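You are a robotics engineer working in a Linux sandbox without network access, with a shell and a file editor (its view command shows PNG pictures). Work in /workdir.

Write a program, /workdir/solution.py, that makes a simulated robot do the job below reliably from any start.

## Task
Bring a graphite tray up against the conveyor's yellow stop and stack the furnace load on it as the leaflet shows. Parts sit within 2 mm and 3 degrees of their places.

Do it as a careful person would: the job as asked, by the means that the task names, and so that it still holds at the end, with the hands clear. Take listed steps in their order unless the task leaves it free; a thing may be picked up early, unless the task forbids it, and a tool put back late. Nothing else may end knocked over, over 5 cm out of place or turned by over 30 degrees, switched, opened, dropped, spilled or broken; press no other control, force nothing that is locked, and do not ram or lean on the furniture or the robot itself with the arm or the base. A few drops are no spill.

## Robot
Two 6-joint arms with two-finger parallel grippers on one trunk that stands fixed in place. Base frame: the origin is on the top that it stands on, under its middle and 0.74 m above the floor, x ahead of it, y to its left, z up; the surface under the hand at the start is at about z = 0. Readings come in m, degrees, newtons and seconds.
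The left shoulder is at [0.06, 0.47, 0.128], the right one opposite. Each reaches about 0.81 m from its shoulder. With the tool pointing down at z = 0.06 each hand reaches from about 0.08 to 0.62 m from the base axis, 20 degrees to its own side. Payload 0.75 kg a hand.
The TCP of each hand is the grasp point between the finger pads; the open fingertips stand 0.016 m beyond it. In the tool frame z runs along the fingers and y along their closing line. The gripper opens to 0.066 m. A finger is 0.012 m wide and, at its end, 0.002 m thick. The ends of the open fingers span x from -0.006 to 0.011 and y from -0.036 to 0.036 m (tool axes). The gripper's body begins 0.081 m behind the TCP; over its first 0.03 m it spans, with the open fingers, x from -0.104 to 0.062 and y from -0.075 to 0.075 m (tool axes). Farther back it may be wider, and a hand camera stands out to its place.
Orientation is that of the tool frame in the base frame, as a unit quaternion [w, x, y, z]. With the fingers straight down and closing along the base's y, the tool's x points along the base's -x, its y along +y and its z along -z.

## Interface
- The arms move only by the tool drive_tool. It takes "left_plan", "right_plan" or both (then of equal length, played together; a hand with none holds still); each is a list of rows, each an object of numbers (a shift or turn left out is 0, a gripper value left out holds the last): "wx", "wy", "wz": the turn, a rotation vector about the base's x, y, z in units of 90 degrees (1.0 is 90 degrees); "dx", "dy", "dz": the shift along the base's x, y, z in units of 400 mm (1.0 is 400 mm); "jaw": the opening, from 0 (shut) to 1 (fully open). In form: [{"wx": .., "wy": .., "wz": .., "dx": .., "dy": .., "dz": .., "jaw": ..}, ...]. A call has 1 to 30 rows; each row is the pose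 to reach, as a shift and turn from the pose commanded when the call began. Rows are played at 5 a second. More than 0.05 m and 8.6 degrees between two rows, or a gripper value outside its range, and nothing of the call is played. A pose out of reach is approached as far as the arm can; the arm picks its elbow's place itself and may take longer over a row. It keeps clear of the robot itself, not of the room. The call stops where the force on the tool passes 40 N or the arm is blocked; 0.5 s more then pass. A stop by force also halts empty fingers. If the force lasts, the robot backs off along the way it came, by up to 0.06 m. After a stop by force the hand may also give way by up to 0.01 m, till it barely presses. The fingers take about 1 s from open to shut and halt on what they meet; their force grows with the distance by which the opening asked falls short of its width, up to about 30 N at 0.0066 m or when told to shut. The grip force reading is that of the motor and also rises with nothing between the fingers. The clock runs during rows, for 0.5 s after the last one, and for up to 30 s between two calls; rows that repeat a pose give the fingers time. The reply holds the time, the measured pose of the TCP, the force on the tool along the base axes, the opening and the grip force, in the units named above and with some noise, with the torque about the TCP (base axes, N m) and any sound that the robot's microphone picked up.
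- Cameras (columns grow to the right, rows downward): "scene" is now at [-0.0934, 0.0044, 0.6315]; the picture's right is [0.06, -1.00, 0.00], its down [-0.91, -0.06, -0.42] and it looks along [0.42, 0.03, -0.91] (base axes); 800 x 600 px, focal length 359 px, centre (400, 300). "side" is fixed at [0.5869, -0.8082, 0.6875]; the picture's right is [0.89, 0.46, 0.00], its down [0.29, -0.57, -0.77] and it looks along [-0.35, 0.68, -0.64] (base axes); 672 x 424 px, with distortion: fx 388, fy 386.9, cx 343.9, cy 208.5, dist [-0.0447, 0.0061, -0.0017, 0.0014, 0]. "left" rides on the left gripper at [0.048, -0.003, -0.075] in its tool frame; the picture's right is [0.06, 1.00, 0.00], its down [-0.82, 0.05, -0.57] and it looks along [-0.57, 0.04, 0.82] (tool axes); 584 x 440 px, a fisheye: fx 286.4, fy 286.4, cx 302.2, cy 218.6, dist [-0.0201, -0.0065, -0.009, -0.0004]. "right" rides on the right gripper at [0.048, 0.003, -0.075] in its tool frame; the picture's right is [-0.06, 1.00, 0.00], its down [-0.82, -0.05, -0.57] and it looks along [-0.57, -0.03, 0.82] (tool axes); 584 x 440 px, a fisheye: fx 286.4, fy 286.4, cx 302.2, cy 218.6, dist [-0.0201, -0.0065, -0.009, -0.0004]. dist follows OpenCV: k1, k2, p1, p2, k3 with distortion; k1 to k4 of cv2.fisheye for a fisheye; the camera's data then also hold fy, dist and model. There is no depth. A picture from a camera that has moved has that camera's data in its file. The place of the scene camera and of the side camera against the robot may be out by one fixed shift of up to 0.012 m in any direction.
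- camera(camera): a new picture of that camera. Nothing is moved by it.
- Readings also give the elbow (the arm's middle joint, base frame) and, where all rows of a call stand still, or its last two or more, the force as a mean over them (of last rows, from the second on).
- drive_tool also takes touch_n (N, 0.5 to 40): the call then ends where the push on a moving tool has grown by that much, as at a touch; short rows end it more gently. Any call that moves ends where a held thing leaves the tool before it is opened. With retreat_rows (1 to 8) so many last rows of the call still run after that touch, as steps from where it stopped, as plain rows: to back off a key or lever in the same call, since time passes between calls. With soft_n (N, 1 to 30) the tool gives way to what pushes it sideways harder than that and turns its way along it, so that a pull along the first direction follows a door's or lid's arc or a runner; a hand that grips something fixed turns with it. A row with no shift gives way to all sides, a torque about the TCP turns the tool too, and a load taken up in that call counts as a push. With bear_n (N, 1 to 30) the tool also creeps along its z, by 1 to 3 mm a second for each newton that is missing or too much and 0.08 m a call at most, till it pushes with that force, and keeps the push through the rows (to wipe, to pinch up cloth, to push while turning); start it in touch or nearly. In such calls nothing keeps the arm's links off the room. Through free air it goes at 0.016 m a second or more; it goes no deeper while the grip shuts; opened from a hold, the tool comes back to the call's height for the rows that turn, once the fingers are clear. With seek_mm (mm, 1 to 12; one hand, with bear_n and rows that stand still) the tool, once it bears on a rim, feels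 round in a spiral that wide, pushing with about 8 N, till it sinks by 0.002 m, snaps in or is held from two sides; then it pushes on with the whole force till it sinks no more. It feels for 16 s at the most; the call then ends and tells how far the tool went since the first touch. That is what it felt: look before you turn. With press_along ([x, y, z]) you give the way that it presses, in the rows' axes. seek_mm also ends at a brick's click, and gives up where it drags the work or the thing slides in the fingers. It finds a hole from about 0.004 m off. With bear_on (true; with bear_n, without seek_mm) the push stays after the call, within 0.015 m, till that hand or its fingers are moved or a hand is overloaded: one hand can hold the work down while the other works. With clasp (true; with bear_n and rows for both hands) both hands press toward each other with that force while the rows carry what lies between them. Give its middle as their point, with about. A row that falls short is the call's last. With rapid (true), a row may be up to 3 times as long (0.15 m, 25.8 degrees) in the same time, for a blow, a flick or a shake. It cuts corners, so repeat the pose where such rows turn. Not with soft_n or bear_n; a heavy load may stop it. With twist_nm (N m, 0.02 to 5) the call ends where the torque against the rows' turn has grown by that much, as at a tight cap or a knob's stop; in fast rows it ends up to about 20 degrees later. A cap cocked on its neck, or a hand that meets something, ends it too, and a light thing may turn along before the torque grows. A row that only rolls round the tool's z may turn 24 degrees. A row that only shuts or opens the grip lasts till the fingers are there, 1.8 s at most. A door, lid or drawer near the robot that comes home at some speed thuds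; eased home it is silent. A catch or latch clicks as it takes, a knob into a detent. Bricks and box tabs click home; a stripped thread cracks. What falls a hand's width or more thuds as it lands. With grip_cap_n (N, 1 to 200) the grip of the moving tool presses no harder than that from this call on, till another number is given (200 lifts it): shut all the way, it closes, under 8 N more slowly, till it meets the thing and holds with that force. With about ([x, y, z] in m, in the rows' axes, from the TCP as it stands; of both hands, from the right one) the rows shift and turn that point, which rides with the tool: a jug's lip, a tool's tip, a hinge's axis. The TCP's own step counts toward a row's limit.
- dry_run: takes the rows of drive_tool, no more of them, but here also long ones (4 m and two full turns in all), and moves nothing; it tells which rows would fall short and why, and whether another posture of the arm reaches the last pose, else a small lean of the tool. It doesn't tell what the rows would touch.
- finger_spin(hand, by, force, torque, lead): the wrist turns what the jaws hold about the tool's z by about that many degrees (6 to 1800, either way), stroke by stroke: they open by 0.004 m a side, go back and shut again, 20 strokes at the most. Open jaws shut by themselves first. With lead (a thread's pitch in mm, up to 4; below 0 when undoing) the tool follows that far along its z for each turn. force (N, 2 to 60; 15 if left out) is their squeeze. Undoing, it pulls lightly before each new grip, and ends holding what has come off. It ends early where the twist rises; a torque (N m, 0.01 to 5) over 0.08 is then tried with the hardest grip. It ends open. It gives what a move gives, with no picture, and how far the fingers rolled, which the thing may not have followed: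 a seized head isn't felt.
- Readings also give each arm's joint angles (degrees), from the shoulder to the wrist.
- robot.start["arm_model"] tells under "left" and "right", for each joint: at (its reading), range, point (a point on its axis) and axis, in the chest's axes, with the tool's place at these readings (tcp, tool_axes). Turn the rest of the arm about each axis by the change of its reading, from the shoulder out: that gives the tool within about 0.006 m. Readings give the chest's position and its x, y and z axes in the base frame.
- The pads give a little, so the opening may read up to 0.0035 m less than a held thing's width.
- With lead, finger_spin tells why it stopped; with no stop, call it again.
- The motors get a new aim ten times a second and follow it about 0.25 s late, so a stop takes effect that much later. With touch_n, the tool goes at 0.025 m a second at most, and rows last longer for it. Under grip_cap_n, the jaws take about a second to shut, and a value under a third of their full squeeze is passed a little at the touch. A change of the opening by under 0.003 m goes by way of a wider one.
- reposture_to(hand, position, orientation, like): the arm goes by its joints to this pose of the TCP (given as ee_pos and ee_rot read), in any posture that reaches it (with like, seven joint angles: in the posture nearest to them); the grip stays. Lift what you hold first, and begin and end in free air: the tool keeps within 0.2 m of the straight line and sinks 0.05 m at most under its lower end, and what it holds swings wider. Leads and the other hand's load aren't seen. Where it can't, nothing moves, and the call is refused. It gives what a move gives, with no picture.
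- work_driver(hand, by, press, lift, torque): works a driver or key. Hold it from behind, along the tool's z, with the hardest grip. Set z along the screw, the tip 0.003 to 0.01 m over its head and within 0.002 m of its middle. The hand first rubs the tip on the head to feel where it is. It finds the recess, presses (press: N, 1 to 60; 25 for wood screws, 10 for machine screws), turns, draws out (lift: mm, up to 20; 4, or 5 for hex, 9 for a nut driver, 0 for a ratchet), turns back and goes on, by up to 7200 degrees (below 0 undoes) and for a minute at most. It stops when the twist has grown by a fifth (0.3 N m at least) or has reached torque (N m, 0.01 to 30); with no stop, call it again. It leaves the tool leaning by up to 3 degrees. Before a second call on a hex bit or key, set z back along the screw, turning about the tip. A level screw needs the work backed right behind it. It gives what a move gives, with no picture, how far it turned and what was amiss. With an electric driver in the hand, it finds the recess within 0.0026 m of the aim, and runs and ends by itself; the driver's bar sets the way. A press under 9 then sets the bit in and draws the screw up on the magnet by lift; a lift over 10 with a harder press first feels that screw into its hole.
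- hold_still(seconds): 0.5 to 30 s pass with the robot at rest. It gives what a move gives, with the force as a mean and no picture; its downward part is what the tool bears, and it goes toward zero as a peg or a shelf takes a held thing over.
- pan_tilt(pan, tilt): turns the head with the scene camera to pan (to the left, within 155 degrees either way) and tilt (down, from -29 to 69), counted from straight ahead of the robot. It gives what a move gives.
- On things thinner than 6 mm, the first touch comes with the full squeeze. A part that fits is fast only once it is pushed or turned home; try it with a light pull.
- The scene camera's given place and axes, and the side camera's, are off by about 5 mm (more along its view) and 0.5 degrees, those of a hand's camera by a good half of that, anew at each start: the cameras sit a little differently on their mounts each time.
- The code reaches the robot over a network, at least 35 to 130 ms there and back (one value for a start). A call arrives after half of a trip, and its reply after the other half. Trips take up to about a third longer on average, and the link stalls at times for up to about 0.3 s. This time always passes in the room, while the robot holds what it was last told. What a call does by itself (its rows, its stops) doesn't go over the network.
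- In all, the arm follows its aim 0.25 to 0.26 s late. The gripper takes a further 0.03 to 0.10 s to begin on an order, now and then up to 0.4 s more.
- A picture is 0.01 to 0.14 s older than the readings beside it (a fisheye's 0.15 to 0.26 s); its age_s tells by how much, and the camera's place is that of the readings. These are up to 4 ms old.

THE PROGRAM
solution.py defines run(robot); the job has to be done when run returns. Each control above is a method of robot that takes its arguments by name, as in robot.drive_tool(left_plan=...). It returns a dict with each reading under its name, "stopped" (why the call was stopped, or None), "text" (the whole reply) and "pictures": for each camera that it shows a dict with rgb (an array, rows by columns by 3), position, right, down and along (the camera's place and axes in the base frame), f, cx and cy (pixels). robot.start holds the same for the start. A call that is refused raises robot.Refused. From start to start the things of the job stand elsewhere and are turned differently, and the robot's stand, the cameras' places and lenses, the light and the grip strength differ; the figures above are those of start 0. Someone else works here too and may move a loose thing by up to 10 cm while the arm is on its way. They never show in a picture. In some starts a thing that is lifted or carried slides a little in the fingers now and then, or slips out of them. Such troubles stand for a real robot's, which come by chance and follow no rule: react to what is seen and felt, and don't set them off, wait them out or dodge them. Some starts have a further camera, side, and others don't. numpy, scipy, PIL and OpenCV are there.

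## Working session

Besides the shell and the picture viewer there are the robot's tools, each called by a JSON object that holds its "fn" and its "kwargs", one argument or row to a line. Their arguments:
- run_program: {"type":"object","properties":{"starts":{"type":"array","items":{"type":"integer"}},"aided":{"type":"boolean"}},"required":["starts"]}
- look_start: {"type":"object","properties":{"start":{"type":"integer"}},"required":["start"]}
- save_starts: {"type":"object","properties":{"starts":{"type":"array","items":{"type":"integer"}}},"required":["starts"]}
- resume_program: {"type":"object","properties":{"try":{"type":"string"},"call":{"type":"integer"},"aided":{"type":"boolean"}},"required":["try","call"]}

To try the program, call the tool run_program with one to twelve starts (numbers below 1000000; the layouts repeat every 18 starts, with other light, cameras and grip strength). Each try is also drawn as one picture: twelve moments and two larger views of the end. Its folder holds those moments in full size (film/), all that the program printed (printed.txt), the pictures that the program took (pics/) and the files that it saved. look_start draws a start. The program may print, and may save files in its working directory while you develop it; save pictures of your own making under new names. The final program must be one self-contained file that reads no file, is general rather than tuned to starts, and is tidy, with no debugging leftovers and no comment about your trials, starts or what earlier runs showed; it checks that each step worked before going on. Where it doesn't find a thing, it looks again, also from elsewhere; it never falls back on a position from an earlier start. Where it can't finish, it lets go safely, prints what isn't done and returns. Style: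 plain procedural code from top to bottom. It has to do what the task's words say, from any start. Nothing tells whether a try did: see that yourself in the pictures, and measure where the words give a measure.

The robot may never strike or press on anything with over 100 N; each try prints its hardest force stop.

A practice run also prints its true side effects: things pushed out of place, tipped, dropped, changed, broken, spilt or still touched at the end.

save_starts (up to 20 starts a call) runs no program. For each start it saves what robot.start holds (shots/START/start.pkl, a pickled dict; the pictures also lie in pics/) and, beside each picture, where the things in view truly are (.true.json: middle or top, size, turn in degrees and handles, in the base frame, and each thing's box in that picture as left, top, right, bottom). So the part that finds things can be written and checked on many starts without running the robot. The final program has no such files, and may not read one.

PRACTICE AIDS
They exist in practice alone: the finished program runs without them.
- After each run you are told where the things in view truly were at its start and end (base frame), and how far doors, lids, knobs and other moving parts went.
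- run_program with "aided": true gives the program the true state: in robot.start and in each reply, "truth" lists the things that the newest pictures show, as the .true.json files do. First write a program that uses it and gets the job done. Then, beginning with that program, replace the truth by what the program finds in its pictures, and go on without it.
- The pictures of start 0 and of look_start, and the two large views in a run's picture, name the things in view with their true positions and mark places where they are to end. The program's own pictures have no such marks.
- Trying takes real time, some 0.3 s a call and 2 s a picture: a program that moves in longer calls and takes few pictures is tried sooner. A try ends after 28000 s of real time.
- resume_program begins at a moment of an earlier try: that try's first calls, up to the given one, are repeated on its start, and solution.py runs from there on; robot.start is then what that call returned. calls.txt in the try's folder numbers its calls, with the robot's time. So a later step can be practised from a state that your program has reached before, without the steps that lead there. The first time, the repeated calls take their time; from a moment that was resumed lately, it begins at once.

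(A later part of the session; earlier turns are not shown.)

```bash
cd /workdir; cat src/b_arm.py
```

```text
# ---------------------------------------------------------------- the arms

def read_pose(reading, name):
    w, x, y, z = reading[name + "_ee_rot"]
    return frame(reading[name + "_ee_pos"], Rotation.from_quat([x, y, z, w]).as_rotvec())


def camera_pose(data):
    axes = Rotation.from_matrix(np.array([data["right"], data["down"], data["along"]], float).T)
    return frame(data["position"], axes.as_rotvec())


def new_arm(start, name, index):
    """`offsets`, `base` and `mount` are what calibration finds; `aim` is the pose last commanded."""
    model = start["arm_model"][name]
    shoulder, elbow, wrist, tcp = np.array([model["point"][i] for i in (1, 3, 5)] + [model["tcp"]])
    arm = Record(name=name, index=index, shoulder=shoulder + start["chest position"],
                 links=(0, norm(elbow - shoulder), norm(wrist - elbow), 0, norm(tcp - wrist), 0),
                 offsets=np.zeros(6), base=np.eye(4), slack=np.zeros(6), bias=np.zeros(6),
                 aim=read_pose(start, name), adrift=True, parked=False, holds=None, grip=None)
    arm.mount = inv(arm.aim) @ camera_pose(start["pictures"][name])
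    take_reading(arm, start)
    return arm


def chain(arm, joints):
    """The frames of the six joints and of the tool, on the arm as it is drawn."""
    pose, frames = frame(arm.shoulder), []
    for i, axis in enumerate(JOINT_AXES):
        frames.append(pose @ spin(axis, joints[..., i]))
        pose = frames[-1] @ frame((arm.links[i], 0, 0))
    return frames + [pose @ spin(1, 90 * DEG)]


def unchain(arm, pose):
    """The joint angles for a pose of the drawn arm; the elbow comes out straight if it is too far."""
    _, upper, fore, _, hand, _ = arm.links
    x, y, z = np.moveaxis(carry(pose, (0, 0, -hand)) - arm.shoulder, -1, 0)
    bend = np.arccos(np.clip((x * x + y * y + z * z - upper ** 2 - fore ** 2) / (2 * upper * fore), -1, 1))
    swing = np.arctan2(y, x)
    pitch = -np.arctan2(z, np.hypot(x, y)) - np.arctan2(fore * np.sin(bend), upper + fore * np.cos(bend))
    rest = spin(1, -pitch - bend) @ spin(2, -swing) @ pose @ spin(1, -90 * DEG)
    return np.stack([swing, pitch, bend, np.arctan2(rest[..., 1, 0], -rest[..., 2, 0]),
                     np.arccos(np.clip(rest[..., 0, 0], -1, 1)), np.arctan2(rest[..., 0, 1], rest[..., 0, 2])], -1)


def tool_at(arm, joints=None):
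    """Where the tool truly is at these joint readings (by default the present ones)."""
    return arm.base @ chain(arm, (arm.joints if joints is None else joints) + arm.offsets)[-1]


def joints_for(arm, pose):
    return unchain(arm, inv(arm.base) @ pose) - arm.offsets


def strain(joints):
    """A cost for an awkward posture; infinite beyond the joints' limits."""
    cost = np.maximum(0, 45 * DEG - joints[..., 2]) / (8 * DEG) + np.abs(joints[..., 5]) / (70 * DEG)
    return np.where(((joints > JOINT_LOW) & (joints < JOINT_HIGH)).all(-1), cost, np.inf)


def pointing(heading, tilt, roll=0.0):
    """The tool pointing down with its camera behind it, tilted toward the heading and rolled."""
    return spin(2, heading) @ spin(1, np.pi - tilt) @ spin(0, roll)


def heading_to(arm, point):
    return np.arctan2(point[1] - arm.shoulder[1], point[0] - arm.shoulder[0])


def take_reading(arm, reading):
    arm.reading = reading
    arm.joints = unchain(arm, read_pose(reading, arm.name))
    arm.opening = reading[arm.name + "_grip_width"]
    if arm.holds:
        arm.holds.pose = tool_at(arm) @ arm.grip


def drive(w, arm, path, opening=None):
    """Plays rows of joint angles. Each joint is led by its friction's slack in the way that it turns."""
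    commands, last = [], arm.joints if len(path) == 1 else path[0]
    for joints in path:
        arm.slack = np.where(np.abs(joints - last) > 1e-5, np.sign(joints - last) * JOINT_SLACK, arm.slack)
        commands.append(joints + arm.slack + arm.bias)
        last = joints
    return command(w, arm, chain(arm, np.array(commands))[-1], opening)


def command(w, arm, poses, opening=None):
    """Sends poses of the drawn arm, in calls that keep to the limits. False if a call was stopped."""
    steps, last = [], arm.aim
    for pose in poses:
        shift, turn = pose[:3, 3] - last[:3, 3], turn_of(pose @ inv(last))
        count = int(max(norm(shift) / 0.048, norm(turn) / (8.3 * DEG))) + 1
        steps += [frame(last[:3, 3] + share * shift, share * turn) @ frame(turn=turn_of(last))
                  for share in np.arange(1, count + 1) / count]
        last = pose
    while steps:
        rows, start = [], arm.aim
        while steps and len(rows) < 30 and norm(turn_of(arm.aim @ inv(start))) < 160 * DEG:
            arm.aim = steps.pop(0)
            values = np.r_[(arm.aim[:3, 3] - start[:3, 3]) / 0.4, turn_of(arm.aim @ inv(start)) / (90 * DEG)]
            rows.append(dict(zip(("dx", "dy", "dz", "wx", "wy", "wz"), values.tolist())))
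            if opening is not None:
                rows[-1]["jaw"] = float(min(1, opening / FULL_OPENING))
        take_reading(arm, w.robot.drive_tool(**{arm.name + "_plan": rows}))
        arm.parked = False
        if arm.reading["stopped"]:
            print(f"{arm.name} arm stopped: {arm.reading['stopped']}")
            arm.aim, arm.adrift = read_pose(arm.reading, arm.name), True
            return False
    return True


def set_jaws(w, arm, opening):
    command(w, arm, [arm.aim], opening)


def relax(w, arm):
    """Takes the push off whatever the hand bears on, without moving it."""
    arm.slack = np.zeros(6)
    command(w, arm, chain(arm, (arm.joints + arm.bias)[None])[-1])


def take_up_aim(w, arm):
    """Commands an absolute pose in free air, so that later shifts start from a known one."""
    arm.aim = read_pose(arm.reading, arm.name)
    x, y, z, real = Rotation.from_matrix(arm.aim[:3, :3]).as_quat().tolist()
    try:
        take_reading(arm, w.robot.reposture_to(hand=arm.name, position=arm.aim[:3, 3].tolist(), orientation=[real, x, y, z],
                                               like=[float(a) for a in arm.reading[arm.name + "_joint angles"]]))
    except w.robot.Refused:
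        pass
    arm.adrift = False


def eased(count):
    share = np.arange(count + 1) / count
    return (share - np.sin(2 * np.pi * share) / (4 * np.pi))[:, None]


def sweep(arm, start, goal):
    """Rows that turn all joints evenly from start to goal."""
    poses = tool_at(arm, np.linspace(start, goal, 6))
    length = norm(np.diff(poses[:, :3, 3], axis=0), axis=1).sum()
    turn = norm(turn_of(poses[1:] @ inv(poses[:-1])), axis=1).sum()
    return start + eased(int(max(length / 0.026, turn / (5.3 * DEG))) + 2) * (goal - start)


def straight(arm, start, goal, stride=8 * MM):
    """Rows that take the tool along a straight line between two poses."""
    move = inv(start) @ goal
    share = eased(int(max(norm(move[:3, 3]) / stride, norm(turn_of(move)) / (4 * DEG))) + 2)
    return joints_for(arm, start @ frame(share * move[:3, 3], share * turn_of(move)))


def moving_points(arm, opening):
    held = [carry(arm.grip, thing_points(arm.holds.kind))] if arm.holds else []
    return np.vstack([hand_points(opening)] + held)


def clearance(poses, points, solids):
    return distance(carry(poses, points), solids).min(-1)


def loose_parts_layer():
    """Keeps the hands above the height at which parts may stand unseen."""
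    return box(-1, 1, -1, 1, -1, TALLEST_PART)


def lifted_to(arm, joints, height, inward):
    pose = tool_at(arm, joints)
    away = np.array([np.cos(joints[0]), np.sin(joints[0]), 0])
    pose = frame((0, 0, max(0, height - pose[2, 3])) - min(inward, max(0, norm(pose[:2, 3] - arm.shoulder[:2]) - 0.25)) * away) @ pose
    return np.clip(joints_for(arm, pose), JOINT_LOW, JOINT_HIGH)


def travel(w, arm, goal, opening=None):
    """Goes to these joint angles by the lowest way that keeps clear of everything."""
    if arm.adrift and tool_at(arm)[2, 3] > 0.1 and not arm.holds:
        take_up_aim(w, arm)
    points, solids = moving_points(arm, max(arm.opening, opening or 0)), obstacles(w) + [loose_parts_layer()]
    wanted = min(18 * MM, clearance(tool_at(arm, np.array([arm.joints, goal])), points, solids).min() - 2 * MM)
    best, way = -np.inf, None
    for inward, height in product((0, 0.06, 0.15), (0, 0.11, 0.135, 0.16, 0.2, 0.25)):
        stations = [arm.joints, lifted_to(arm, arm.joints, height, inward), lifted_to(arm, goal, height, inward), goal]
        legs = [(a, b) for a, b in zip(stations, stations[1:]) if np.abs(a - b).max() > 1e-4]
        path = np.vstack([sweep(arm, a, b)[1:] for a, b in legs] + [goal])
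        room = clearance(tool_at(arm, np.vstack([path, (path[1:] + path[:-1]) / 2])), points, solids).min()
        if room > best:
            best, way = room, path
        if room >= wanted:
            break
    if best < min(0, wanted):
        raise RuntimeError(f"the {arm.name} arm has no clear way")
    return drive(w, arm, np.vstack([arm.joints, way]), opening)


def park(w, arm):
    """Draws the arm back over its own side of the table."""
    spot = (arm.shoulder[0] + 0.22, arm.shoulder[1], 0.24)
    travel(w, arm, joints_for(arm, frame(spot) @ pointing(0.0, 0.0)), None if arm.holds else FULL_OPENING)
    arm.parked = True


def go(w, arm, goal, opening=None):
    """Travels once the other arm is out of the way."""
    other = w.arms[1 - arm.index]
    if not other.parked:
        park(w, other)
    return travel(w, arm, goal, opening)


def lead_in(arm, goal, onward):
    """Joint offsets from which to come in, so that every joint is still turning as it arrives and
    stops where its friction always leaves it, while the tool hardly swerves. If the tool is to move
    on from there, each joint comes in the way that it will go on turning."""
    pose = tool_at(arm, goal)
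    rates = (tool_at(arm, goal + 1e-4 * np.eye(6))[:, :3, 3] - pose[:3, 3]) / 1e-4
    natural = goal - joints_for(arm, frame(5 * MM * np.asarray(onward)) @ pose)
    leads = np.array(list(product((-1, 1), [0], *[(-1, 1)] * 4))) * JOINT_LEAD
    leads[:, 1] = np.clip((14 * MM - leads @ rates[:, 2]) / rates[1, 2], -3.5 * DEG, -JOINT_LEAD[1])
    shift = leads @ rates
    swerve = norm(shift[:, :2], axis=1) / np.maximum(shift[:, 2], 1e-4)
    against = (np.sign(leads) != np.sign(natural)) @ np.abs(natural) / (0.5 * DEG)
    return leads[np.argmin(swerve + against)], rates[1]


def settle(w, arm, goal, tolerance, tries, onward=(0, 0, 0)):
    """Brings the arm to these joint angles from just above, and learns its bias from each miss."""
    lead, fall = lead_in(arm, goal, onward)
    shares = np.array([1, 1, 0.7, 0.45, 0.27, 0.14, 0.06, 0.02, 0, 0])[:, None]
    for _ in range(tries):
        if not drive(w, arm, np.vstack([arm.joints, goal + shares * lead])):
            return False
        miss = tool_at(arm)[:3, 3] - tool_at(arm, goal)[:3, 3]
        aside = norm(miss - fall * miss[2] / fall[2])
        arm.bias += (goal - arm.joints) * (0.9 if aside > 1.2 * MM or abs(miss[2]) > 4 * MM else 0.5)
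        if aside < tolerance and abs(miss[2]) < 3 * MM:
            return True
    return False


def dipped(arm, joints, depth):
    """The joint angles with the tool lowered by the shoulder alone."""
    return joints + np.eye(6)[1] * depth / norm(tool_at(arm, joints)[:2, 3] - arm.shoulder[:2])


def dip(w, arm, depth):
    """Lowers the hand by the shoulder alone, so that the other joints stay where they are."""
    start = unchain(arm, arm.aim)
    path = start + eased(int(abs(depth) / (3 * MM)) + 2)[1:] * (dipped(arm, start, depth) - start)
    return command(w, arm, chain(arm, np.vstack([path, path[-1]]))[-1])
```

```bash
cd /workdir; cat src/c_see.py
```

```text
# ---------------------------------------------------------------- pictures

def project(pic, points):
    """The pixels of points in the camera's frame."""
    lens, (x, y, z) = pic.lens, np.moveaxis(points, -1, 0)
    if pic.fisheye:
        off = np.hypot(x, y) + 1e-12
        angle = np.minimum(np.arctan2(off, z), 1.3)
        scale = angle * np.polyval(np.r_[lens["dist"][::-1], 1], angle ** 2) / off
    else:
        scale = 1 / np.maximum(z, 1e-6)
    return np.stack([lens["f"] * x * scale + lens["cx"], lens.get("fy", lens["f"]) * y * scale + lens["cy"]], -1)


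def rays(pic, pixels):
    """The directions of pixels in the camera's frame."""
    lens = pic.lens
    flat = (np.asarray(pixels, float) - (lens["cx"], lens["cy"])) / (lens["f"], lens.get("fy", lens["f"]))
    off = norm(flat, axis=-1, keepdims=True) + 1e-12
    angle = off if pic.fisheye else np.arctan(off)
    for _ in range(5 * pic.fisheye):
        angle = off / np.polyval(np.r_[lens["dist"][::-1], 1], np.minimum(angle, 1.3) ** 2)
    return np.concatenate([flat / off * np.sin(angle), np.cos(angle)], -1)


def look_up(image, pixels, outside):
    column, row = np.moveaxis(np.round(pixels).astype(int), -1, 0)
    inside = (column >= 0) & (column < image.shape[1]) & (row >= 0) & (row < image.shape[0])
    return np.where(inside, image[row * inside, column * inside], outside)


def pixels_of(pic, points):
    return project(pic, carry(inv(pic.pose), points))


def covered(pic, pose, solids, grow):
    """The pixels in which these solids show, from a camera at this pose."""
    rows, columns = pic.rgb.shape[:2]
    hit = cast(pose[:3, 3], pic.rays @ pose[:3, :3].T, solids, grow)[1] >= 0
    return cv2.resize(hit.reshape(rows // 4, columns // 4).astype(np.uint8), (columns, rows), interpolation=cv2.INTER_NEAREST) > 0


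def develop(data, arm=None):
    """A picture with its camera's pose, a softened copy, and a colour class for each pixel."""
    pic = Record(rgb=np.asarray(data["rgb"]), lens=data, fisheye=data.get("model") == "fisheye", arm=arm, pose=camera_pose(data))
    rows, columns = pic.rgb.shape[:2]
    pic.rays = rays(pic, grid(np.arange(rows // 4), np.arange(columns // 4))[:, ::-1] * 4 + 1.5)
    pic.soft = cv2.GaussianBlur(pic.rgb.astype(np.float32), (0, 0), 0.6)
    red, green, blue = np.moveaxis(cv2.GaussianBlur(pic.soft, (0, 0), 0.8), -1, 0)
    total = red + green + blue + 30
    greenness = (green - np.maximum(red, blue)) / total
    pic.classes = np.select([greenness > 0.04, (np.minimum(red, green) - blue) / total > 0.12,
                             ((blue - red) / total > 0.11) & (greenness < 0.02)], [GREEN, YELLOW, BLUE], GREY).astype(np.uint8)
    pic.inside = np.zeros((rows, columns), bool)
    pic.inside[5:-5, 5:-5] = True
    if arm:
        pic.joints, pic.opening = arm.joints, arm.opening
        pic.pose = tool_at(arm) @ arm.mount
        pic.inside &= np.hypot(*np.meshgrid(np.arange(columns) - data["cx"], np.arange(rows) - data["cy"])) < 279
        pic.classes[covered(pic, arm.mount, finger_solids(arm.opening), 3.5 * MM)] = UNSEEN
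    pic.classes[~pic.inside] = UNSEEN
    return pic


def search(score, spread, rounds=8):
    """The best-scoring vector, sought by repeated sampling from a shrinking cloud."""
    random, best = np.random.default_rng(0), np.zeros(len(spread))
    for _ in range(rounds):
        trials = random.multivariate_normal(best, spread, 200)
        elite = trials[np.argsort(-score(trials))[:20]]
        best, spread = elite.mean(0), 0.7 * np.cov(elite.T) + 0.3 * spread
    return best


def edge_peaks(pic, pixels, normals, dark, reach):
    """The four strongest edges (or dark lines) across each pixel: their offsets and strengths."""
    offsets = np.arange(-reach - 2, reach + 2.1, 0.5)
    profile = 0
    for along in (-1.2, 0, 1.2):
        spots = ((pixels + along * normals[:, ::-1] * (1, -1))[:, None] + offsets[:, None] * normals[:, None]).astype(np.float32)
        profile = profile + cv2.remap(pic.soft, spots[..., 0], spots[..., 1], cv2.INTER_CUBIC, borderMode=cv2.BORDER_REPLICATE) / 3
    light = profile.mean(2)
    jump = np.sqrt(((profile[:, 5:-3] - profile[:, 3:-5]) ** 2).mean(2))
    dent = 0.7 * np.minimum(light[:, 8:], light[:, :-8]) + 0.3 * np.maximum(light[:, 8:], light[:, :-8]) - light[:, 4:-4]
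    response = np.where(dark[:, None], dent, jump)
    before, here, after = response[:, :-2], response[:, 1:-1], response[:, 2:]
    where = offsets[5:-5] + 0.25 * (before - after) / np.minimum(before - 2 * here + after, -1e-6)
    height = np.where((here > before) & (here >= after) & (here > 0), here, 0)
    best = np.argsort(-height, 1)[:, :4]
    height = np.take_along_axis(height, best, 1)
    return np.take_along_axis(where, best, 1), height ** 2 / (height ** 2 + 9) * np.sqrt(height / (height[:, :1] + 1e-6))


def track(pic, bodies, poses_at, state, spread, scales):
    """Fits edge models to the picture. `poses_at(state)` puts each body in the camera's frame, the
    state is held to zero by `spread`, and edges are matched ever more narrowly by `scales` (pixels).
    Gives the state, the picture's information on it, and each body's matched and shown edge length."""
    def pixels_at(state, points):
        return project(pic, np.vstack([carry(pose, p) for pose, p in zip(poses_at(state), points)]))

    def across(state):
        return ((pixels_at(state, points) - pixels) * normals).sum(1)

    edges, points = np.vstack(bodies), [middles(body) for body in bodies]
    if not len(edges):
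        return state, np.zeros_like(spread), np.zeros(len(bodies)), np.zeros(len(bodies))
    pixels = pixels_at(state, points)
    run = pixels_at(state, [body[:, 3:6] for body in bodies]) - pixels_at(state, [body[:, :3] for body in bodies])
    length = norm(run, axis=1) + 1e-9
    normals = run[:, ::-1] * (1, -1) / length[:, None]
    shown = edges[:, 7] * np.minimum(1, length / 3) * look_up(pic.inside, pixels, False)
    offsets, strengths = edge_peaks(pic, pixels, normals, edges[:, 6] > 0, max(3, round(2.2 * scales[0])))
    slope = np.stack([across(state + nudge) / 1e-6 for nudge in 1e-6 * np.eye(len(state))], 1)
    prior = inv(spread)
    for scale in np.repeat(scales, 3):
        misses = offsets - across(state)[:, None]
        votes = strengths * np.exp(-0.5 * (misses / scale) ** 2)
        total = votes.sum(1)
        weight = shown * total / (total + 0.15) / max(0.6 * scale, 0.6) ** 2
        information = slope.T @ (slope * weight[:, None])
        pull = slope.T @ (weight * (votes * misses).sum(1) / (total + 1e-9))
        state = state + np.linalg.solve(information + prior, pull - prior @ state)
    matched = shown * (strengths * np.exp(-0.5 * (offsets - across(state)[:, None]) ** 2)).max(1)
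    owner = np.repeat(np.arange(len(bodies)), [len(body) for body in bodies])
    return state, information, np.bincount(owner, matched, len(bodies)), np.bincount(owner, shown, len(bodies))


def in_sight(pic, camera, pose, edges, solids, farthest=0.42):
    """Those edges of a body that the camera can see past the fingers and the solids."""
    points = carry(pose, middles(edges))
    local = carry(inv(camera), points)
    keep = (edges[:, 7] > 0) & (norm(local, axis=1) < farthest) & (look_up(pic.classes, project(pic, local), UNSEEN) != UNSEEN)
    keep[keep] = ~hidden(camera[:3, 3], points[keep], solids, -0.3 * MM)
    return edges[keep]


# ---------------------------------------------------------------- calibration against the conveyor
# One covariance, w.doubt, covers both arms (joint offsets, camera mount and base: 18 numbers each),
# both trays (6 each) and the conveyor's place on the table (3).

def arm_doubt():
    return np.r_[DEG * np.array([1.5, 0.5, 0.5, 4, 2.5, 4]), MM * np.array([2.5, 2.5, 4]), [0.4 * DEG] * 3,
                 MM * np.array([4, 4, 3]), DEG * np.array([0.3, 0.3, 0.3])]


def renew_doubt(w, first, sigmas):
    rows = slice(first, first + len(sigmas))
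    w.doubt[rows, :] = w.doubt[:, rows] = 0
    w.doubt[rows, rows] = np.diag(np.square(sigmas))


def doubt_tray(w, tray, shift, turn, lift=0.05 * MM, lean=0.02 * DEG):
    renew_doubt(w, 36 + 6 * tray.index, [shift, shift, lift, lean, lean, turn])


def camera_link(w, arm, joints):
    """How the camera, its mount and the two trays move against the conveyor with each calibrated number."""
    link, first = np.zeros((24, 51)), 18 * arm.index
    frames = [arm.base @ f for f in chain(arm, joints + arm.offsets)]
    camera = frames[-1] @ arm.mount
    axes = [(f[:3, axis], f[:3, 3]) for f, axis in zip(frames, JOINT_AXES)] + [(axis, arm.shoulder) for axis in np.eye(3)]
    axes.append((-w.conveyor[:3, 2], w.conveyor[:3, 3]))
    for column, (axis, point) in zip([first + i for i in (0, 1, 2, 3, 4, 5, 15, 16, 17)] + [50], axes):
        link[:6, column] = np.r_[np.cross(axis, camera[:3, 3] - point) @ camera[:3, :3], axis @ camera[:3, :3]]
    link[:3, first + 12:first + 15] = camera[:3, :3].T
    link[:6, first + 6:first + 12] = link[6:12, first + 6:first + 12] = np.eye(6)
    link[12:, 36:48] = np.eye(12)
    link[:3, 48:50] = -camera[:3, :3].T @ w.conveyor[:3, :2]
    return link


def correct(w, change):
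    for arm, part in zip(w.arms, change[:36].reshape(2, 18)):
        arm.offsets = arm.offsets + part[:6]
        arm.mount = arm.mount @ twist(part[6:12])
        arm.base = frame(arm.shoulder) @ twist(part[12:]) @ frame(-arm.shoulder) @ arm.base
    shift = w.conveyor @ planar(change[48:]) @ inv(w.conveyor)
    w.conveyor = shift @ w.conveyor
    for tray in w.trays:
        tray.pose = shift @ tray.pose @ twist(change[36 + 6 * tray.index:][:6])


def align_colours(w, pic, camera, spread):
    """A rough correction of the camera's pose that lays the conveyor's colours over the picture's."""
    directions = pic.rays[::11] @ camera[:3, :3].T
    depth, which = cast(camera[:3, 3], directions, placed(w.conveyor, conveyor_solids()[:4]) + [box(-2, 2, -2, 2, -1, 0)])
    near = (depth < 0.5) & (look_up(pic.classes, project(pic, pic.rays[::11]), UNSEEN) != UNSEEN)
    points, which = camera[:3, 3] + directions[near] * depth[near, None], which[near]
    x, y, z = carry(inv(w.conveyor), points).T
    keep = (np.abs(x) < 0.15) & (y > -0.12) & (y < BELT_END) & (np.isin(which, (0, 3, 4)) | (z > RAIL_TOP - MM))
    agreement = np.array([(-2, 3, -2, -2, 1), (1, -2, -1, -1, 0.4), (1, -2, -1, -1, 0.4), (0.6, -2, 1, -1, 0.4), (-0.5, -2, -1, 1, 0.4)])
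    return search(lambda trials: agreement[which[keep], look_up(
        pic.classes, project(pic, carry(inv(camera @ twist(trials)), points[keep])), UNSEEN)].sum(1), spread)


def fit_scene(w, pic):
    """Fits the conveyor, the trays and the fingers to a hand's picture and refines the calibration.
    Leaves in pic.trays the pose of each tray that was found, as the calibrated arm would reach it."""
    arm = pic.arm
    camera, link = tool_at(arm, pic.joints) @ arm.mount, camera_link(w, arm, pic.joints)
    loaded = 4 if arm.holds and arm.holds.kind == "tray" else 1
    noise = np.repeat([0.35 * MM * loaded, 0.1 * DEG * loaded, 0.2 * MM, 0.1 * DEG] + [0.1 * MM, 0.04 * DEG] * 2, 3)
    spread = link @ w.doubt @ link.T + np.diag(noise ** 2)
    solids = obstacles(w) + (thing_solids(arm.holds) if arm.holds else [])
    fingers = finger_edges(pic.opening)[:0 if arm.holds else None]
    trays, state = list(w.trays), np.zeros(24)
    pic.pose, pic.trays, pic.fitted = camera, {}, False

    def poses_at(state):
        back = inv(camera @ twist(state[:6]))
        return ([back @ w.conveyor, inv(arm.mount @ twist(state[6:12]))]
                + [back @ tray.pose @ twist(state[12 + 6 * tray.index:][:6]) for tray in trays])

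    if np.trace(spread[3:6, 3:6]) > DEG ** 2:
        state[:6] = align_colours(w, pic, camera, 1.5 * spread[:6, :6])
        state = spread[:, :6] @ np.linalg.solve(spread[:6, :6], state[:6])
    for scales in ([6, 4, 2.5], [3, 2, 1.3], [1.3, 0.9])[int(np.diag(spread)[np.arange(24) % 6 < 3].max() < (1.5 * MM) ** 2):]:
        here = camera @ twist(state[:6])
        poses = [here @ pose for pose in poses_at(state)]
        eyes = [carry(inv(pose), here[:3, 3]) for pose in poses]
        bodies = [in_sight(pic, here, poses[0], conveyor_edges(eyes[0]), solids), fingers]
        bodies += [in_sight(pic, here, pose, tray_edges(eye), solids, 0.33) for pose, eye in zip(poses[2:], eyes[2:])]
        state, information, matched, shown = track(pic, bodies, poses_at, state, spread, scales)
        if scales[0] == 3:
            trays = [tray for tray, m, s in zip(trays, matched[2:], shown[2:]) if s > 20 and m > 0.35 * s]
    pic.matched, pic.shown = matched, shown
    if shown.sum() - shown[1] < 60 or matched.sum() - matched[1] < 0.55 * (shown.sum() - shown[1]):
        return
    gain = w.doubt @ link.T
    seen = poses_at(state)[2:]
    correct(w, gain @ np.linalg.solve(spread, state))
    w.doubt -= gain @ np.linalg.solve(np.eye(24) + information @ spread, information) @ gain.T
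    w.doubt = (w.doubt + w.doubt.T) / 2
    pic.pose, pic.fitted = tool_at(arm, pic.joints) @ arm.mount, True
    pic.trays = {tray.index: pic.pose @ pose for tray, pose, m, s in zip(trays, seen, matched[2:], shown[2:]) if s > 60 and m > 0.5 * s}


def photo(w, arm):
    pic = develop(w.robot.camera(camera=arm.name)["pictures"][arm.name], arm)
    held_tray = arm.holds if arm.holds and arm.holds.kind == "tray" else None
    if held_tray:
        doubt_tray(w, held_tray, 2 * MM, DEG, 2 * MM, 1.5 * DEG)
    fit_scene(w, pic)
    if held_tray and held_tray.index in pic.trays:
        arm.grip = inv(tool_at(arm)) @ pic.trays[held_tray.index]
    take_reading(arm, arm.reading)
    return pic


def view_of(w, arm, point, span, turn=0.0, tilt=-15 * DEG):
    """Joint angles from which the hand's camera sees the point, as near as can be to this distance,
    this turn away from the arm's own heading and this tilt; and the cost of that view."""
    options = grid(DEG * np.arange(-150, 151, 15), DEG * np.arange(-30, 46, 7.5), span + np.array([-0.04, 0, 0.04, 0.09]))
    sight = np.array([TIP_X, 0, TIP_Z]) - arm.mount[:3, 3]
    poses = frame(point) @ pointing(heading_to(arm, point) + options[:, 0], options[:, 1])
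    poses = poses @ frame(-arm.mount[:3, 3] - options[:, 2:] * sight / norm(sight))
    joints = joints_for(arm, poses)
    costs = 0.3 * strain(joints) + np.abs(options - (turn, tilt, span)) @ (1 / (45 * DEG), 1 / (15 * DEG), 1 / 0.04)
    solids, points = obstacles(w) + [loose_parts_layer()], hand_points(FULL_OPENING)
    around, screens = hoop(14 * MM, 0, 6) + point, room_solids(w)
    around = around[distance(around, screens) > 0]
    best, found = np.inf, None
    for i in np.argsort(costs):
        if costs[i] >= best:
            break
        cost = costs[i] + 1.5 * hidden((poses[i] @ arm.mount)[:3, 3], around, screens).sum()
        if cost < best and clearance(poses[i], points, solids) > 22 * MM:
            best, found = cost, joints[i]
    return best, found


def look_at(w, arms, point, span, turn=0.0, tilt=-15 * DEG):
    """A picture of the point by whichever of these arms has the better view, or None."""
    views = [view_of(w, arm, point, span, turn, tilt) + (arm,) for arm in arms]
    _, joints, arm = min(views, key=lambda view: view[0] + 1.5 * view[2].parked)
    if joints is None:
        return None
    go(w, arm, joints, None if arm.holds else FULL_OPENING)
    return photo(w, arm)


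def sight_conveyor(pic):
    """The conveyor's rough pose: a yellow bar of the stop's size with green belt on one side."""
    cell = 4 * MM
    spots = grid(np.arange(-0.1, 0.8, cell), np.arange(-0.7, 0.7, cell), [STOP_TOP - 0.01])
    classes = look_up(pic.classes, pixels_of(pic, spots), UNSEEN)
    count, blobs = cv2.connectedComponents((classes == YELLOW).reshape(round(0.9 / cell), -1).astype(np.uint8))
    across = np.linspace(-0.08, 0.08, 9)
    marks = [(YELLOW, grid(across, (-0.02, -0.012, -0.004), [STOP_TOP])), (YELLOW, grid(across, (STOP_BACK, 0), [0.058])),
             (GREEN, grid(across, (0.02, 0.03, 0.04), [BELT_TOP])),
             (GREY, grid((-0.097, 0.097), np.arange(0, 0.5, 0.02), [RAIL_TOP])),
             (BLUE, grid((-0.15, 0.15), np.arange(-0.05, 0.45, 0.02), [0]))]

    def agreement(poses):
        return sum((look_up(pic.classes, pixels_of(pic, carry(poses, points)), UNSEEN) == colour).mean(-1) for colour, points in marks)

    best, found = 3.0, None
    for blob in range(1, count):
        cells = spots[blobs.ravel() == blob, :2]
        if 100 < len(cells) < 2500:
            along = np.linalg.eigh(np.cov(cells.T))[1][:, 1]
            for side in (0, np.pi):
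                guess = frame(np.r_[cells.mean(0), 0], (0, 0, np.arctan2(along[1], along[0]) + side)) @ frame((0, 0.02, 0))
                pose = guess @ planar(search(lambda trials: agreement(guess @ planar(trials)), np.diag([0.012, 0.02, 4 * DEG]) ** 2))
                if agreement(pose) > best:
                    best, found = agreement(pose), pose
    return found


def find_conveyor(w):
    """Looks with the scene camera, and failing that with each hand from several places."""
    for arm, spot in [(None, None)] * 2 + list(product(w.arms, [(0.3, -0.1, 0), (0.3, 0.1, 0), (0.3, -0.3, 0), (0.3, 0.3, 0)])):
        if arm:
            joints = view_of(w, arm, spot, 0.38, tilt=0.0)[1]
            if joints is None:
                continue
            go(w, arm, joints)
        name = arm.name if arm else "scene"
        pose = sight_conveyor(develop(w.robot.camera(camera=name)["pictures"][name], arm))
        if pose is not None:
            w.conveyor, w.card = pose, pose @ frame((RAIL_OUT + 0.02, 0.19, 0))
            renew_doubt(w, 48, [15 * MM, 15 * MM, 2 * DEG])
            return
    raise RuntimeError("the conveyor was not found")


def find_trays(w, pics):
    """Finds the trays that are not yet known as stretches of the belt that show no green."""
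    stations = np.arange(0, BELT_END, 2 * MM)
    green, seen = np.zeros(len(stations)), np.zeros(len(stations))
    for pic in pics:
        spots = carry(w.conveyor, grid(np.linspace(-0.06, 0.06, 13), stations, [BELT_TOP + 3 * MM]))
        classes = look_up(pic.classes, pixels_of(pic, spots), UNSEEN)
        weight = (classes != UNSEEN) * ((pic.pose[2, 3] - BELT_TOP) / norm(spots - pic.pose[:3, 3], axis=1)) ** 6
        green += (weight * (classes == GREEN)).reshape(13, -1).sum(0)
        seen += weight.reshape(13, -1).sum(0)
    green, known = green / (seen + 1e-9), seen > 0.3
    centres = stations[(stations > TRAY_Y - 4 * MM) & (stations < BELT_END - TRAY_Y)]
    off = np.abs(stations - centres[:, None])
    on, beside = (off < TRAY_Y) & known, (off > TRAY_Y) & (off < TRAY_Y + 14 * MM) & known
    scores = ((beside * green).sum(1) - (on * green).sum(1)) / 14 - (on.sum(1) < 90)
    for index in {0, 1} - {tray.index for tray in w.trays}:
        for tray in w.trays:
            scores[np.abs(centres - carry(inv(w.conveyor), tray.pose[:3, 3])[1]) < 2 * TRAY_Y - 6 * MM] = -1
        if scores.max() > 0.1:
            pose = w.conveyor @ frame((0, centres[np.argmax(scores)], BELT_TOP + TRAY_THICK))
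            w.trays.append(Record(kind="tray", index=index, pose=pose, held=False))
            doubt_tray(w, w.trays[-1], 4 * MM, DEG)


def find_card(w, pics):
    """Locates the leaflet as a rectangle that is brighter in red than what is around it."""
    slant = np.hypot(1, CARD_LEAN)
    outline = rectangle(0, CARD_TOP * slant, -CARD_HALF, CARD_HALF, 0, (14, 20))
    outward = np.cross(outline[:, 3:6] - outline[:, :3], (0, 0, 1))
    outward /= norm(outward, axis=1, keepdims=True)
    plane = spin(1, -np.arctan2(1, CARD_LEAN))
    strips = [np.vstack([carry(plane, middles(outline) + side * width * outward) for width in (0.005, 0.015, 0.035)]) for side in (-1, 1)]
    reds = [np.where((pic.classes == UNSEEN) | covered(pic, pic.pose, placed(w.conveyor, conveyor_solids()), 2 * MM),
                     np.nan, np.log(pic.soft[..., 0] + 10)) for pic in pics]
    guess = w.conveyor @ frame((RAIL_OUT + 0.08, 0.19, 0))

    def contrast(trials):
        total = 0
        for pic, red in zip(pics, reds):
            inner, outer = (look_up(red, pixels_of(pic, carry(guess @ planar(trials), strip)), np.nan) for strip in strips)
            total = total + np.nansum(np.clip(inner - outer, -0.5, 0.8), -1)
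        return total

    found = search(contrast, np.diag([0.04, 0.06, 8 * DEG]) ** 2, 10)
    if contrast(found) > 30:
        w.card = guess @ planar(found)
    return contrast(found) > 30


def calibrate(w, arm, views):
    """Looks at the conveyor from several sides, then fits all those pictures again with what they taught."""
    pics = []
    for _ in range(2):
        for along, span, turn, tilt in views:
            pics.append(look_at(w, [arm], carry(w.conveyor, (0, along, BELT_TOP + 0.02)), span, turn * DEG, tilt * DEG))
        pics = [pic for pic in pics if pic]
        for pic in pics:
            fit_scene(w, pic)
        find_trays(w, [pic for pic in pics if pic.fitted])
        if sum(pic.fitted for pic in pics) >= len(views) - 1:
            renew_doubt(w, 18 * arm.index, arm_doubt())
            for pic in pics:
                fit_scene(w, pic)
            return pics
        arm.offsets, arm.base = np.zeros(6), np.eye(4)
        renew_doubt(w, 18 * arm.index, arm_doubt())
        pics, views = [], [(along + 0.02, span + 0.04, -turn, tilt - 7) for along, span, turn, tilt in views]
    raise RuntimeError(f"the {arm.name} arm could not be calibrated")


# ---------------------------------------------------------------- finding the parts

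def fit_part(w, pic, kind, pose, sigmas, but=None):
    """Fits a part from a first guess, within these errors of x, y, z and lean. Gives its pose, the
    share of its edges that are in sight, and how well those match."""
    spread, state = np.diag(np.square(sigmas + sigmas[-1:])), np.zeros(5)
    solids = [solid for solid in obstacles(w, but) if distance([pose[:3, 3]], [solid])[0] < 0.12]
    back, span = inv(pic.pose), norm(pose[:3, 3] - pic.pose[:3, 3])
    wide = np.clip(max(sigmas[:2]) / span * pic.lens["f"], 1.3, 5)

    def poses_at(state):
        return [back @ pose @ twist(np.r_[state, 0])]

    for scales in ([wide, (wide + 1.3) / 2, 1.3], [1.3, 0.9]):
        here = pic.pose @ poses_at(state)[0]
        edges = part_edges(kind, carry(inv(here), pic.pose[:3, 3]))
        body = in_sight(pic, pic.pose, here, edges, solids)
        state, _, matched, shown = track(pic, [body], poses_at, state, spread, scales)
    return Record(kind=kind, pose=pic.pose @ poses_at(state)[0], sight=len(body) / len(edges), span=span,
                  match=matched[0] / (shown[0] + 1e-9), evidence=matched[0] - 0.5 * shown[0])


def on_table(pic, pixels, height):
    directions = rays(pic, pixels) @ pic.pose[:3, :3].T
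    return pic.pose[:3, 3] + directions * ((height - pic.pose[2, 3]) / np.minimum(directions[..., 2], -0.05))[..., None]


def match_outline(pic, evidence, kind, pose):
    """Slides a part's outline over the evidence (+1 not table, -1 table); gives the best pose and its score."""
    centre = carry(pose, (0, 0, SHAPES[kind].steps[-1, 2] / 2))
    per_mm = pic.lens["f"] * MM / norm(centre - pic.pose[:3, 3])
    half, reach = int(30 * per_mm), int(20 * per_mm)
    corner = np.round(pixels_of(pic, centre)).astype(int) - half
    outline = np.zeros((2 * half + 1, 2 * half + 1), np.uint8)
    for radius, bottom, top in SHAPES[kind].steps:
        corners = pixels_of(pic, carry(pose, np.vstack([hoop(radius, z, 24) for z in (bottom, top)]))) - corner
        cv2.fillConvexPoly(outline, cv2.convexHull(np.round(corners * 8).astype(np.int32)), 1, shift=3)
    halo = cv2.dilate(outline, cv2.getStructuringElement(cv2.MORPH_ELLIPSE, (2 * int(5 * per_mm) + 1,) * 2)) - outline
    template = (outline / outline.sum() - halo / halo.sum()).astype(np.float32) / 2
    size = 2 * (half + reach) + 1
    window = cv2.warpAffine(evidence, np.c_[np.eye(2), reach - corner], (size, size))
    _, score, _, at = cv2.minMaxLoc(cv2.matchTemplate(window, template, cv2.TM_CCORR))
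    moved = on_table(pic, pixels_of(pic, centre) + at - reach, centre[2])
    return frame(moved - centre) @ pose, score


def identify(w, pic, evidence, spot):
    """The kind of part that best explains a patch at this spot of the table, or None."""
    fits = []
    for kind in SHAPES:
        pose, outline = match_outline(pic, evidence, kind, frame((spot[0], spot[1], 0)))
        if outline > 0.25:
            fits.append(fit_part(w, pic, kind, pose, [2 * MM, 2 * MM, MM, 0.2 * DEG]))
            fits[-1].outline = outline
    fits = [fit for fit in fits if fit.sight > 0.5 and fit.match > 0.5]
    return max(fits, key=lambda fit: fit.match + fit.outline, default=None)


def open_view(w, pic, points):
    """Which points of the table the picture shows well enough to find a part there."""
    reach = points - pic.pose[:3, 3]
    good = (norm(reach, axis=1) < 0.4) & (-reach[:, 2] > 0.6 * norm(reach, axis=1))
    for corner in hoop(15 * MM, 0, 4):
        good &= look_up(pic.classes, pixels_of(pic, points + corner), UNSEEN) != UNSEEN
    good[good] = ~hidden(pic.pose[:3, 3], points[good], room_solids(w))
    return good


def note_parts(w, pic):
    """Brings the list of loose parts up to date with what the picture shows of the table."""
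    loose = [part for part in w.parts if not part.held and not part.place and part.pose[2, 3] < 0.01]
    centres = np.array([carry(part.pose, (0, 0, 0.01)) for part in loose]).reshape(-1, 3)
    doubted = [part for part, shown, centre in zip(loose, open_view(w, pic, centres), centres)
               if shown and norm(centre - pic.pose[:3, 3]) < max(0.25, part.span)]
    w.parts = [part for part in w.parts if not any(part is other for other in doubted)]
    things = [solid for part in w.parts for solid in thing_solids(part) if norm(part.pose[:3, 3] - pic.pose[:3, 3]) < 0.45]
    evidence = np.where(pic.classes == BLUE, -1, 1).astype(np.float32)
    evidence[(pic.classes == UNSEEN) | covered(pic, pic.pose, room_solids(w) + things, 1.5 * MM)] = 0
    cell = 3 * MM
    steps = np.arange(-110, 111) * cell
    spots = grid(pic.pose[0, 3] + steps, pic.pose[1, 3] + steps, [0.01])
    plan = look_up(evidence, pixels_of(pic, spots), 0).reshape(len(steps), -1).astype(np.float32)
    blob = cv2.GaussianBlur(plan, (0, 0), 3) - cv2.GaussianBlur(plan, (0, 0), 9)
    peaks = np.flatnonzero((blob > 0.35) & (blob == cv2.dilate(blob, np.ones((9, 9)))) & (cv2.GaussianBlur(plan, (0, 0), 3) > -0.2))
    peaks = peaks[open_view(w, pic, spots[peaks])]
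    for spot in [part.pose[:3, 3] for part in doubted] + list(spots[peaks[np.argsort(-blob.ravel()[peaks])]]):
        if any(norm(part.pose[:2, 3] - spot[:2]) < 20 * MM for part in w.parts if not part.held and part.pose[2, 3] < 0.01):
            continue
        fit = identify(w, pic, evidence, spot)
        if fit is None or any(norm(part.pose[:3, 3] - fit.pose[:3, 3]) < 19 * MM for part in w.parts):
            continue
        same = [part for part in doubted if norm(part.pose[:2, 3] - fit.pose[:2, 3]) < 10 * MM]
        part = same[0] if same else Record(span=np.inf, held=False, place=None, moves=0, failures=0)
        if fit.span < 1.3 * part.span or norm(part.pose[:2, 3] - fit.pose[:2, 3]) > 4 * MM:
            part.kind, part.pose, part.span = fit.kind, fit.pose, fit.span
        w.parts.append(part)


def seek_parts(w, centre, enough, span=0.28):
    """Looks over the table, outward from a centre, until enough is found or all has been seen."""
    cells = grid(np.arange(-0.02, 0.68, 0.02), np.arange(-0.58, 0.59, 0.02), [0.01])
    reach = np.min([norm(cells[:, :2] - arm.shoulder[:2], axis=1) for arm in w.arms], 0)
    cells = cells[(reach < 0.69) & (distance(cells, room_solids(w)) > 10 * MM)]
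    while len(cells) and not enough():
        worth = np.exp(-norm(cells[:, :2] - centre[:2], axis=1) / 0.2)
        target = np.argmax((norm(cells[:, None] - cells, axis=2) < 0.1) @ worth)
        pic = look_at(w, w.arms, cells[target], span)
        done = norm(cells - cells[target], axis=1) < 0.03
        if pic:
            note_parts(w, pic)
            done |= open_view(w, pic, cells)
        cells = cells[~done]
    return enough()
```

```bash
cd /workdir; cat src/d_job.py exp1.py hooks.py dbg.py mk.sh build.sh replay.py ed.py
```

```text
# ---------------------------------------------------------------- the job

def new_world(robot):
    start = robot.start
    w = Record(robot=robot, arms=[new_arm(start, "left", 0), new_arm(start, "right", 1)], trays=[], parts=[], reserved=[],
               conveyor=frame((0, 0, -1)), card=frame((0, 0, -1)), doubt=np.eye(51) * 1e-10)
    head = np.array(start["pictures"]["scene"]["position"], float)
    w.robot_solids = [drum(0.055, 0, 0.06), drum(0.042, 0, 0.14),
                      hull(np.vstack([hoop(0.035, 0, 8) + end for end in ((0, 0, 0.1), head)]))]
    for arm in w.arms:
        w.robot_solids += placed(frame(arm.shoulder * (1, 1, 0)), [drum(0.105, 0, 0.02), drum(0.075, 0, 0.18)])
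        renew_doubt(w, 18 * arm.index, arm_doubt())
    return w


def get_bearings(w):
    left, right = w.arms
    for arm in w.arms:
        park(w, arm)
    find_conveyor(w)
    pics = calibrate(w, left, [(0.04, 0.28, 0, -7), (0.06, 0.21, 50, -7), (0.08, 0.21, -40, 7), (0.3, 0.24, 30, -22), (0.5, 0.24, -60, -15)])
    pics += calibrate(w, right, [(0.04, 0.28, 0, -7), (0.06, 0.21, -50, -7), (0.08, 0.21, 40, 7), (0.0, 0.19, 90, -15)])
    for arm in (right, left):
        pics.append(look_at(w, [arm], carry(w.card, (0.03, 0, 0.1)), 0.3, -heading_to(arm, w.card[:3, 3]), 22 * DEG))
        if find_card(w, [pic for pic in pics if pic and pic.fitted]):
            break
def job(M,robot):
    w=M.new_world(robot)
    M.get_bearings(w)
    M.P('conv',w.conveyor[:3,3]*1000)
    M.seek_parts(w,w.conveyor[:3,3]+(0,-.1,0),lambda:len(w.parts)>=16)
    for p in sorted(w.parts,key=lambda p:(p.kind,p.pose[0,3])): M.P(p.kind,p.pose[:3,3]*1000,round(p.span,2))
    return w
"""Development prints, patched over the program's functions."""
import numpy as np, time
np.set_printoptions(suppress=True,precision=2,linewidth=200)
def install(M,robot):
    def wrap(name,after):
        f=getattr(M,name,None)
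        if f is None: return
        def g(*a,**k):
            r=f(*a,**k); after(r,*a,**k); return r
        setattr(M,name,g)
    def P(*a): print(f'[{robot.n} {robot.t:.0f}s cpu{time.process_time():.0f}]',*a,flush=True)
    M.P=P
    def fs(r,w,pic):
        if not hasattr(pic,'n'): pic.n=robot.n
        P('scene',pic.n,pic.arm.name,pic.fitted,'match',pic.matched/(pic.shown+1e-9),pic.shown.astype(int),{k:(M.inv(w.conveyor)@v)[:3,3]*1000 for k,v in pic.trays.items()})
    wrap('fit_scene',fs)
    def cal(r,w,arm,v): P('CAL',arm.name,np.degrees(arm.offsets),'mount',arm.mount[:3,3]*1000,'base',(M.carry(arm.base,arm.shoulder)-arm.shoulder)*1000,np.degrees(M.turn_of(arm.base)),'sd',np.sqrt(np.diag(w.doubt))[18*arm.index:][[6,7,8,12,13,14]]*1000)
    wrap('calibrate',cal)
    wrap('find_conveyor',lambda r,w:P('conveyor',w.conveyor[:3,3]*1000,np.degrees(M.turn_of(w.conveyor))))
    wrap('find_card',lambda r,w,p:P('card',r,w.card[:3,3]*1000,np.degrees(M.turn_of(w.card))))
    wrap('note_parts',lambda r,w,p:P('parts',''.join(sorted(q.kind[0] for q in w.parts))))
    def tv(r,w,arm,goal,o=None): P('travel',arm.name,M.tool_at(arm,goal)[:3,3]*1000,'q',np.degrees(goal).round(),'miss',np.degrees(arm.joints-goal))
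    wrap('travel',tv)
"""Development wrapper: records replies so that a run can be replayed offline."""
import pickle, time, sys, os, traceback, numpy as np, cv2
class Tap:
    def __init__(s, robot):
        s._r=robot; s.start=robot.start; s.Refused=robot.Refused; s.n=0; s.t=0; s.f=open('calls.pkl','wb'); s._put('start',{},robot.start); s.truth=robot.start.get('truth')
    def _put(s,name,kw,r):
        r=dict(r)
        if r.get('pictures'): r['pictures']={k:{**p,'rgb':cv2.imencode('.png',np.asarray(p['rgb']))[1]} for k,p in r['pictures'].items()}
        pickle.dump((name,kw,r),s.f); s.f.flush()
    def __getattr__(s,name):
        def call(**kw):
            r=getattr(s._r,name)(**kw); s.n+=1; s.t=r.get('t',s.t); s.truth=r.get('truth',s.truth); s._put(name,kw,r); return r
        return call
def calls(folder):
    f=open(folder+'/calls.pkl','rb')
    while True:
        try: name,kw,r=pickle.load(f)
        except Exception: return
        if r.get('pictures'): r['pictures']={k:{**p,'rgb':cv2.imdecode(p['rgb'],1)} for k,p in r['pictures'].items()}
        yield name,kw,r
class End(BaseException): pass
class Replay:
    class Refused(Exception): pass
    def __init__(s,folder):
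        s.it=calls(folder); s.start=next(s.it)[2]; s.n=0; s.t=0; s.truth=s.start.get('truth')
    def __getattr__(s,name):
        def call(**kw):
            try: n,k,r=next(s.it)
            except StopIteration: raise End('end')
            if n!=name: raise End(f'diverged at {s.n}: {name} vs {n}')
            s.n+=1; s.t=r.get('t',s.t); s.truth=r.get('truth',s.truth); return r
        return call
# usage: mk.sh experiment.py  -> solution.py that runs a frozen copy of main.py with logging
cd /workdir; sh build.sh; n=$(date +%H%M%S); mkdir -p frozen/$n; cp main.py hooks.py dbg.py frozen/$n/; cp $1 frozen/$n/exp.py
cat > solution.py <<EOT
import os; os.environ['OMP_NUM_THREADS']='1'; os.environ['OPENBLAS_NUM_THREADS']='1'
import sys, traceback; sys.path.insert(0,'/workdir/frozen/$n')
import main, hooks, dbg, exp, cv2
cv2.setNumThreads(1)
def run(robot):
    r=dbg.Tap(robot); out=sys.stdout; sys.stdout=open('log.txt','w'); hooks.install(main,r)
    try: exp.job(main,r)
    except Exception: traceback.print_exc(file=sys.stdout)
    sys.stdout.close(); sys.stdout=out
    print(''.join(l[:150] for l in open('log.txt').readlines()[-2:]))
EOT
cd /workdir; cat src/a_base.py src/b_arm.py src/c_see.py src/d_job.py > main.py
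import os; os.environ['OMP_NUM_THREADS']='1'; os.environ['OPENBLAS_NUM_THREADS']='1'
import sys, importlib; sys.path.insert(0,'/workdir')
import main, hooks, dbg
r=dbg.Replay(sys.argv[1]); hooks.install(main,r)
try: importlib.import_module(sys.argv[2]).job(main,r)
except dbg.End as e: print('END',e)
def sub(f,a,b,n=1):
    f='/workdir/src/'+f if '/' not in f else f
    s=open(f).read(); assert a in s,(f,a); assert n==0 or s.count(a)==n,(s.count(a),a); open(f,'w').write(s.replace(a,b))
```

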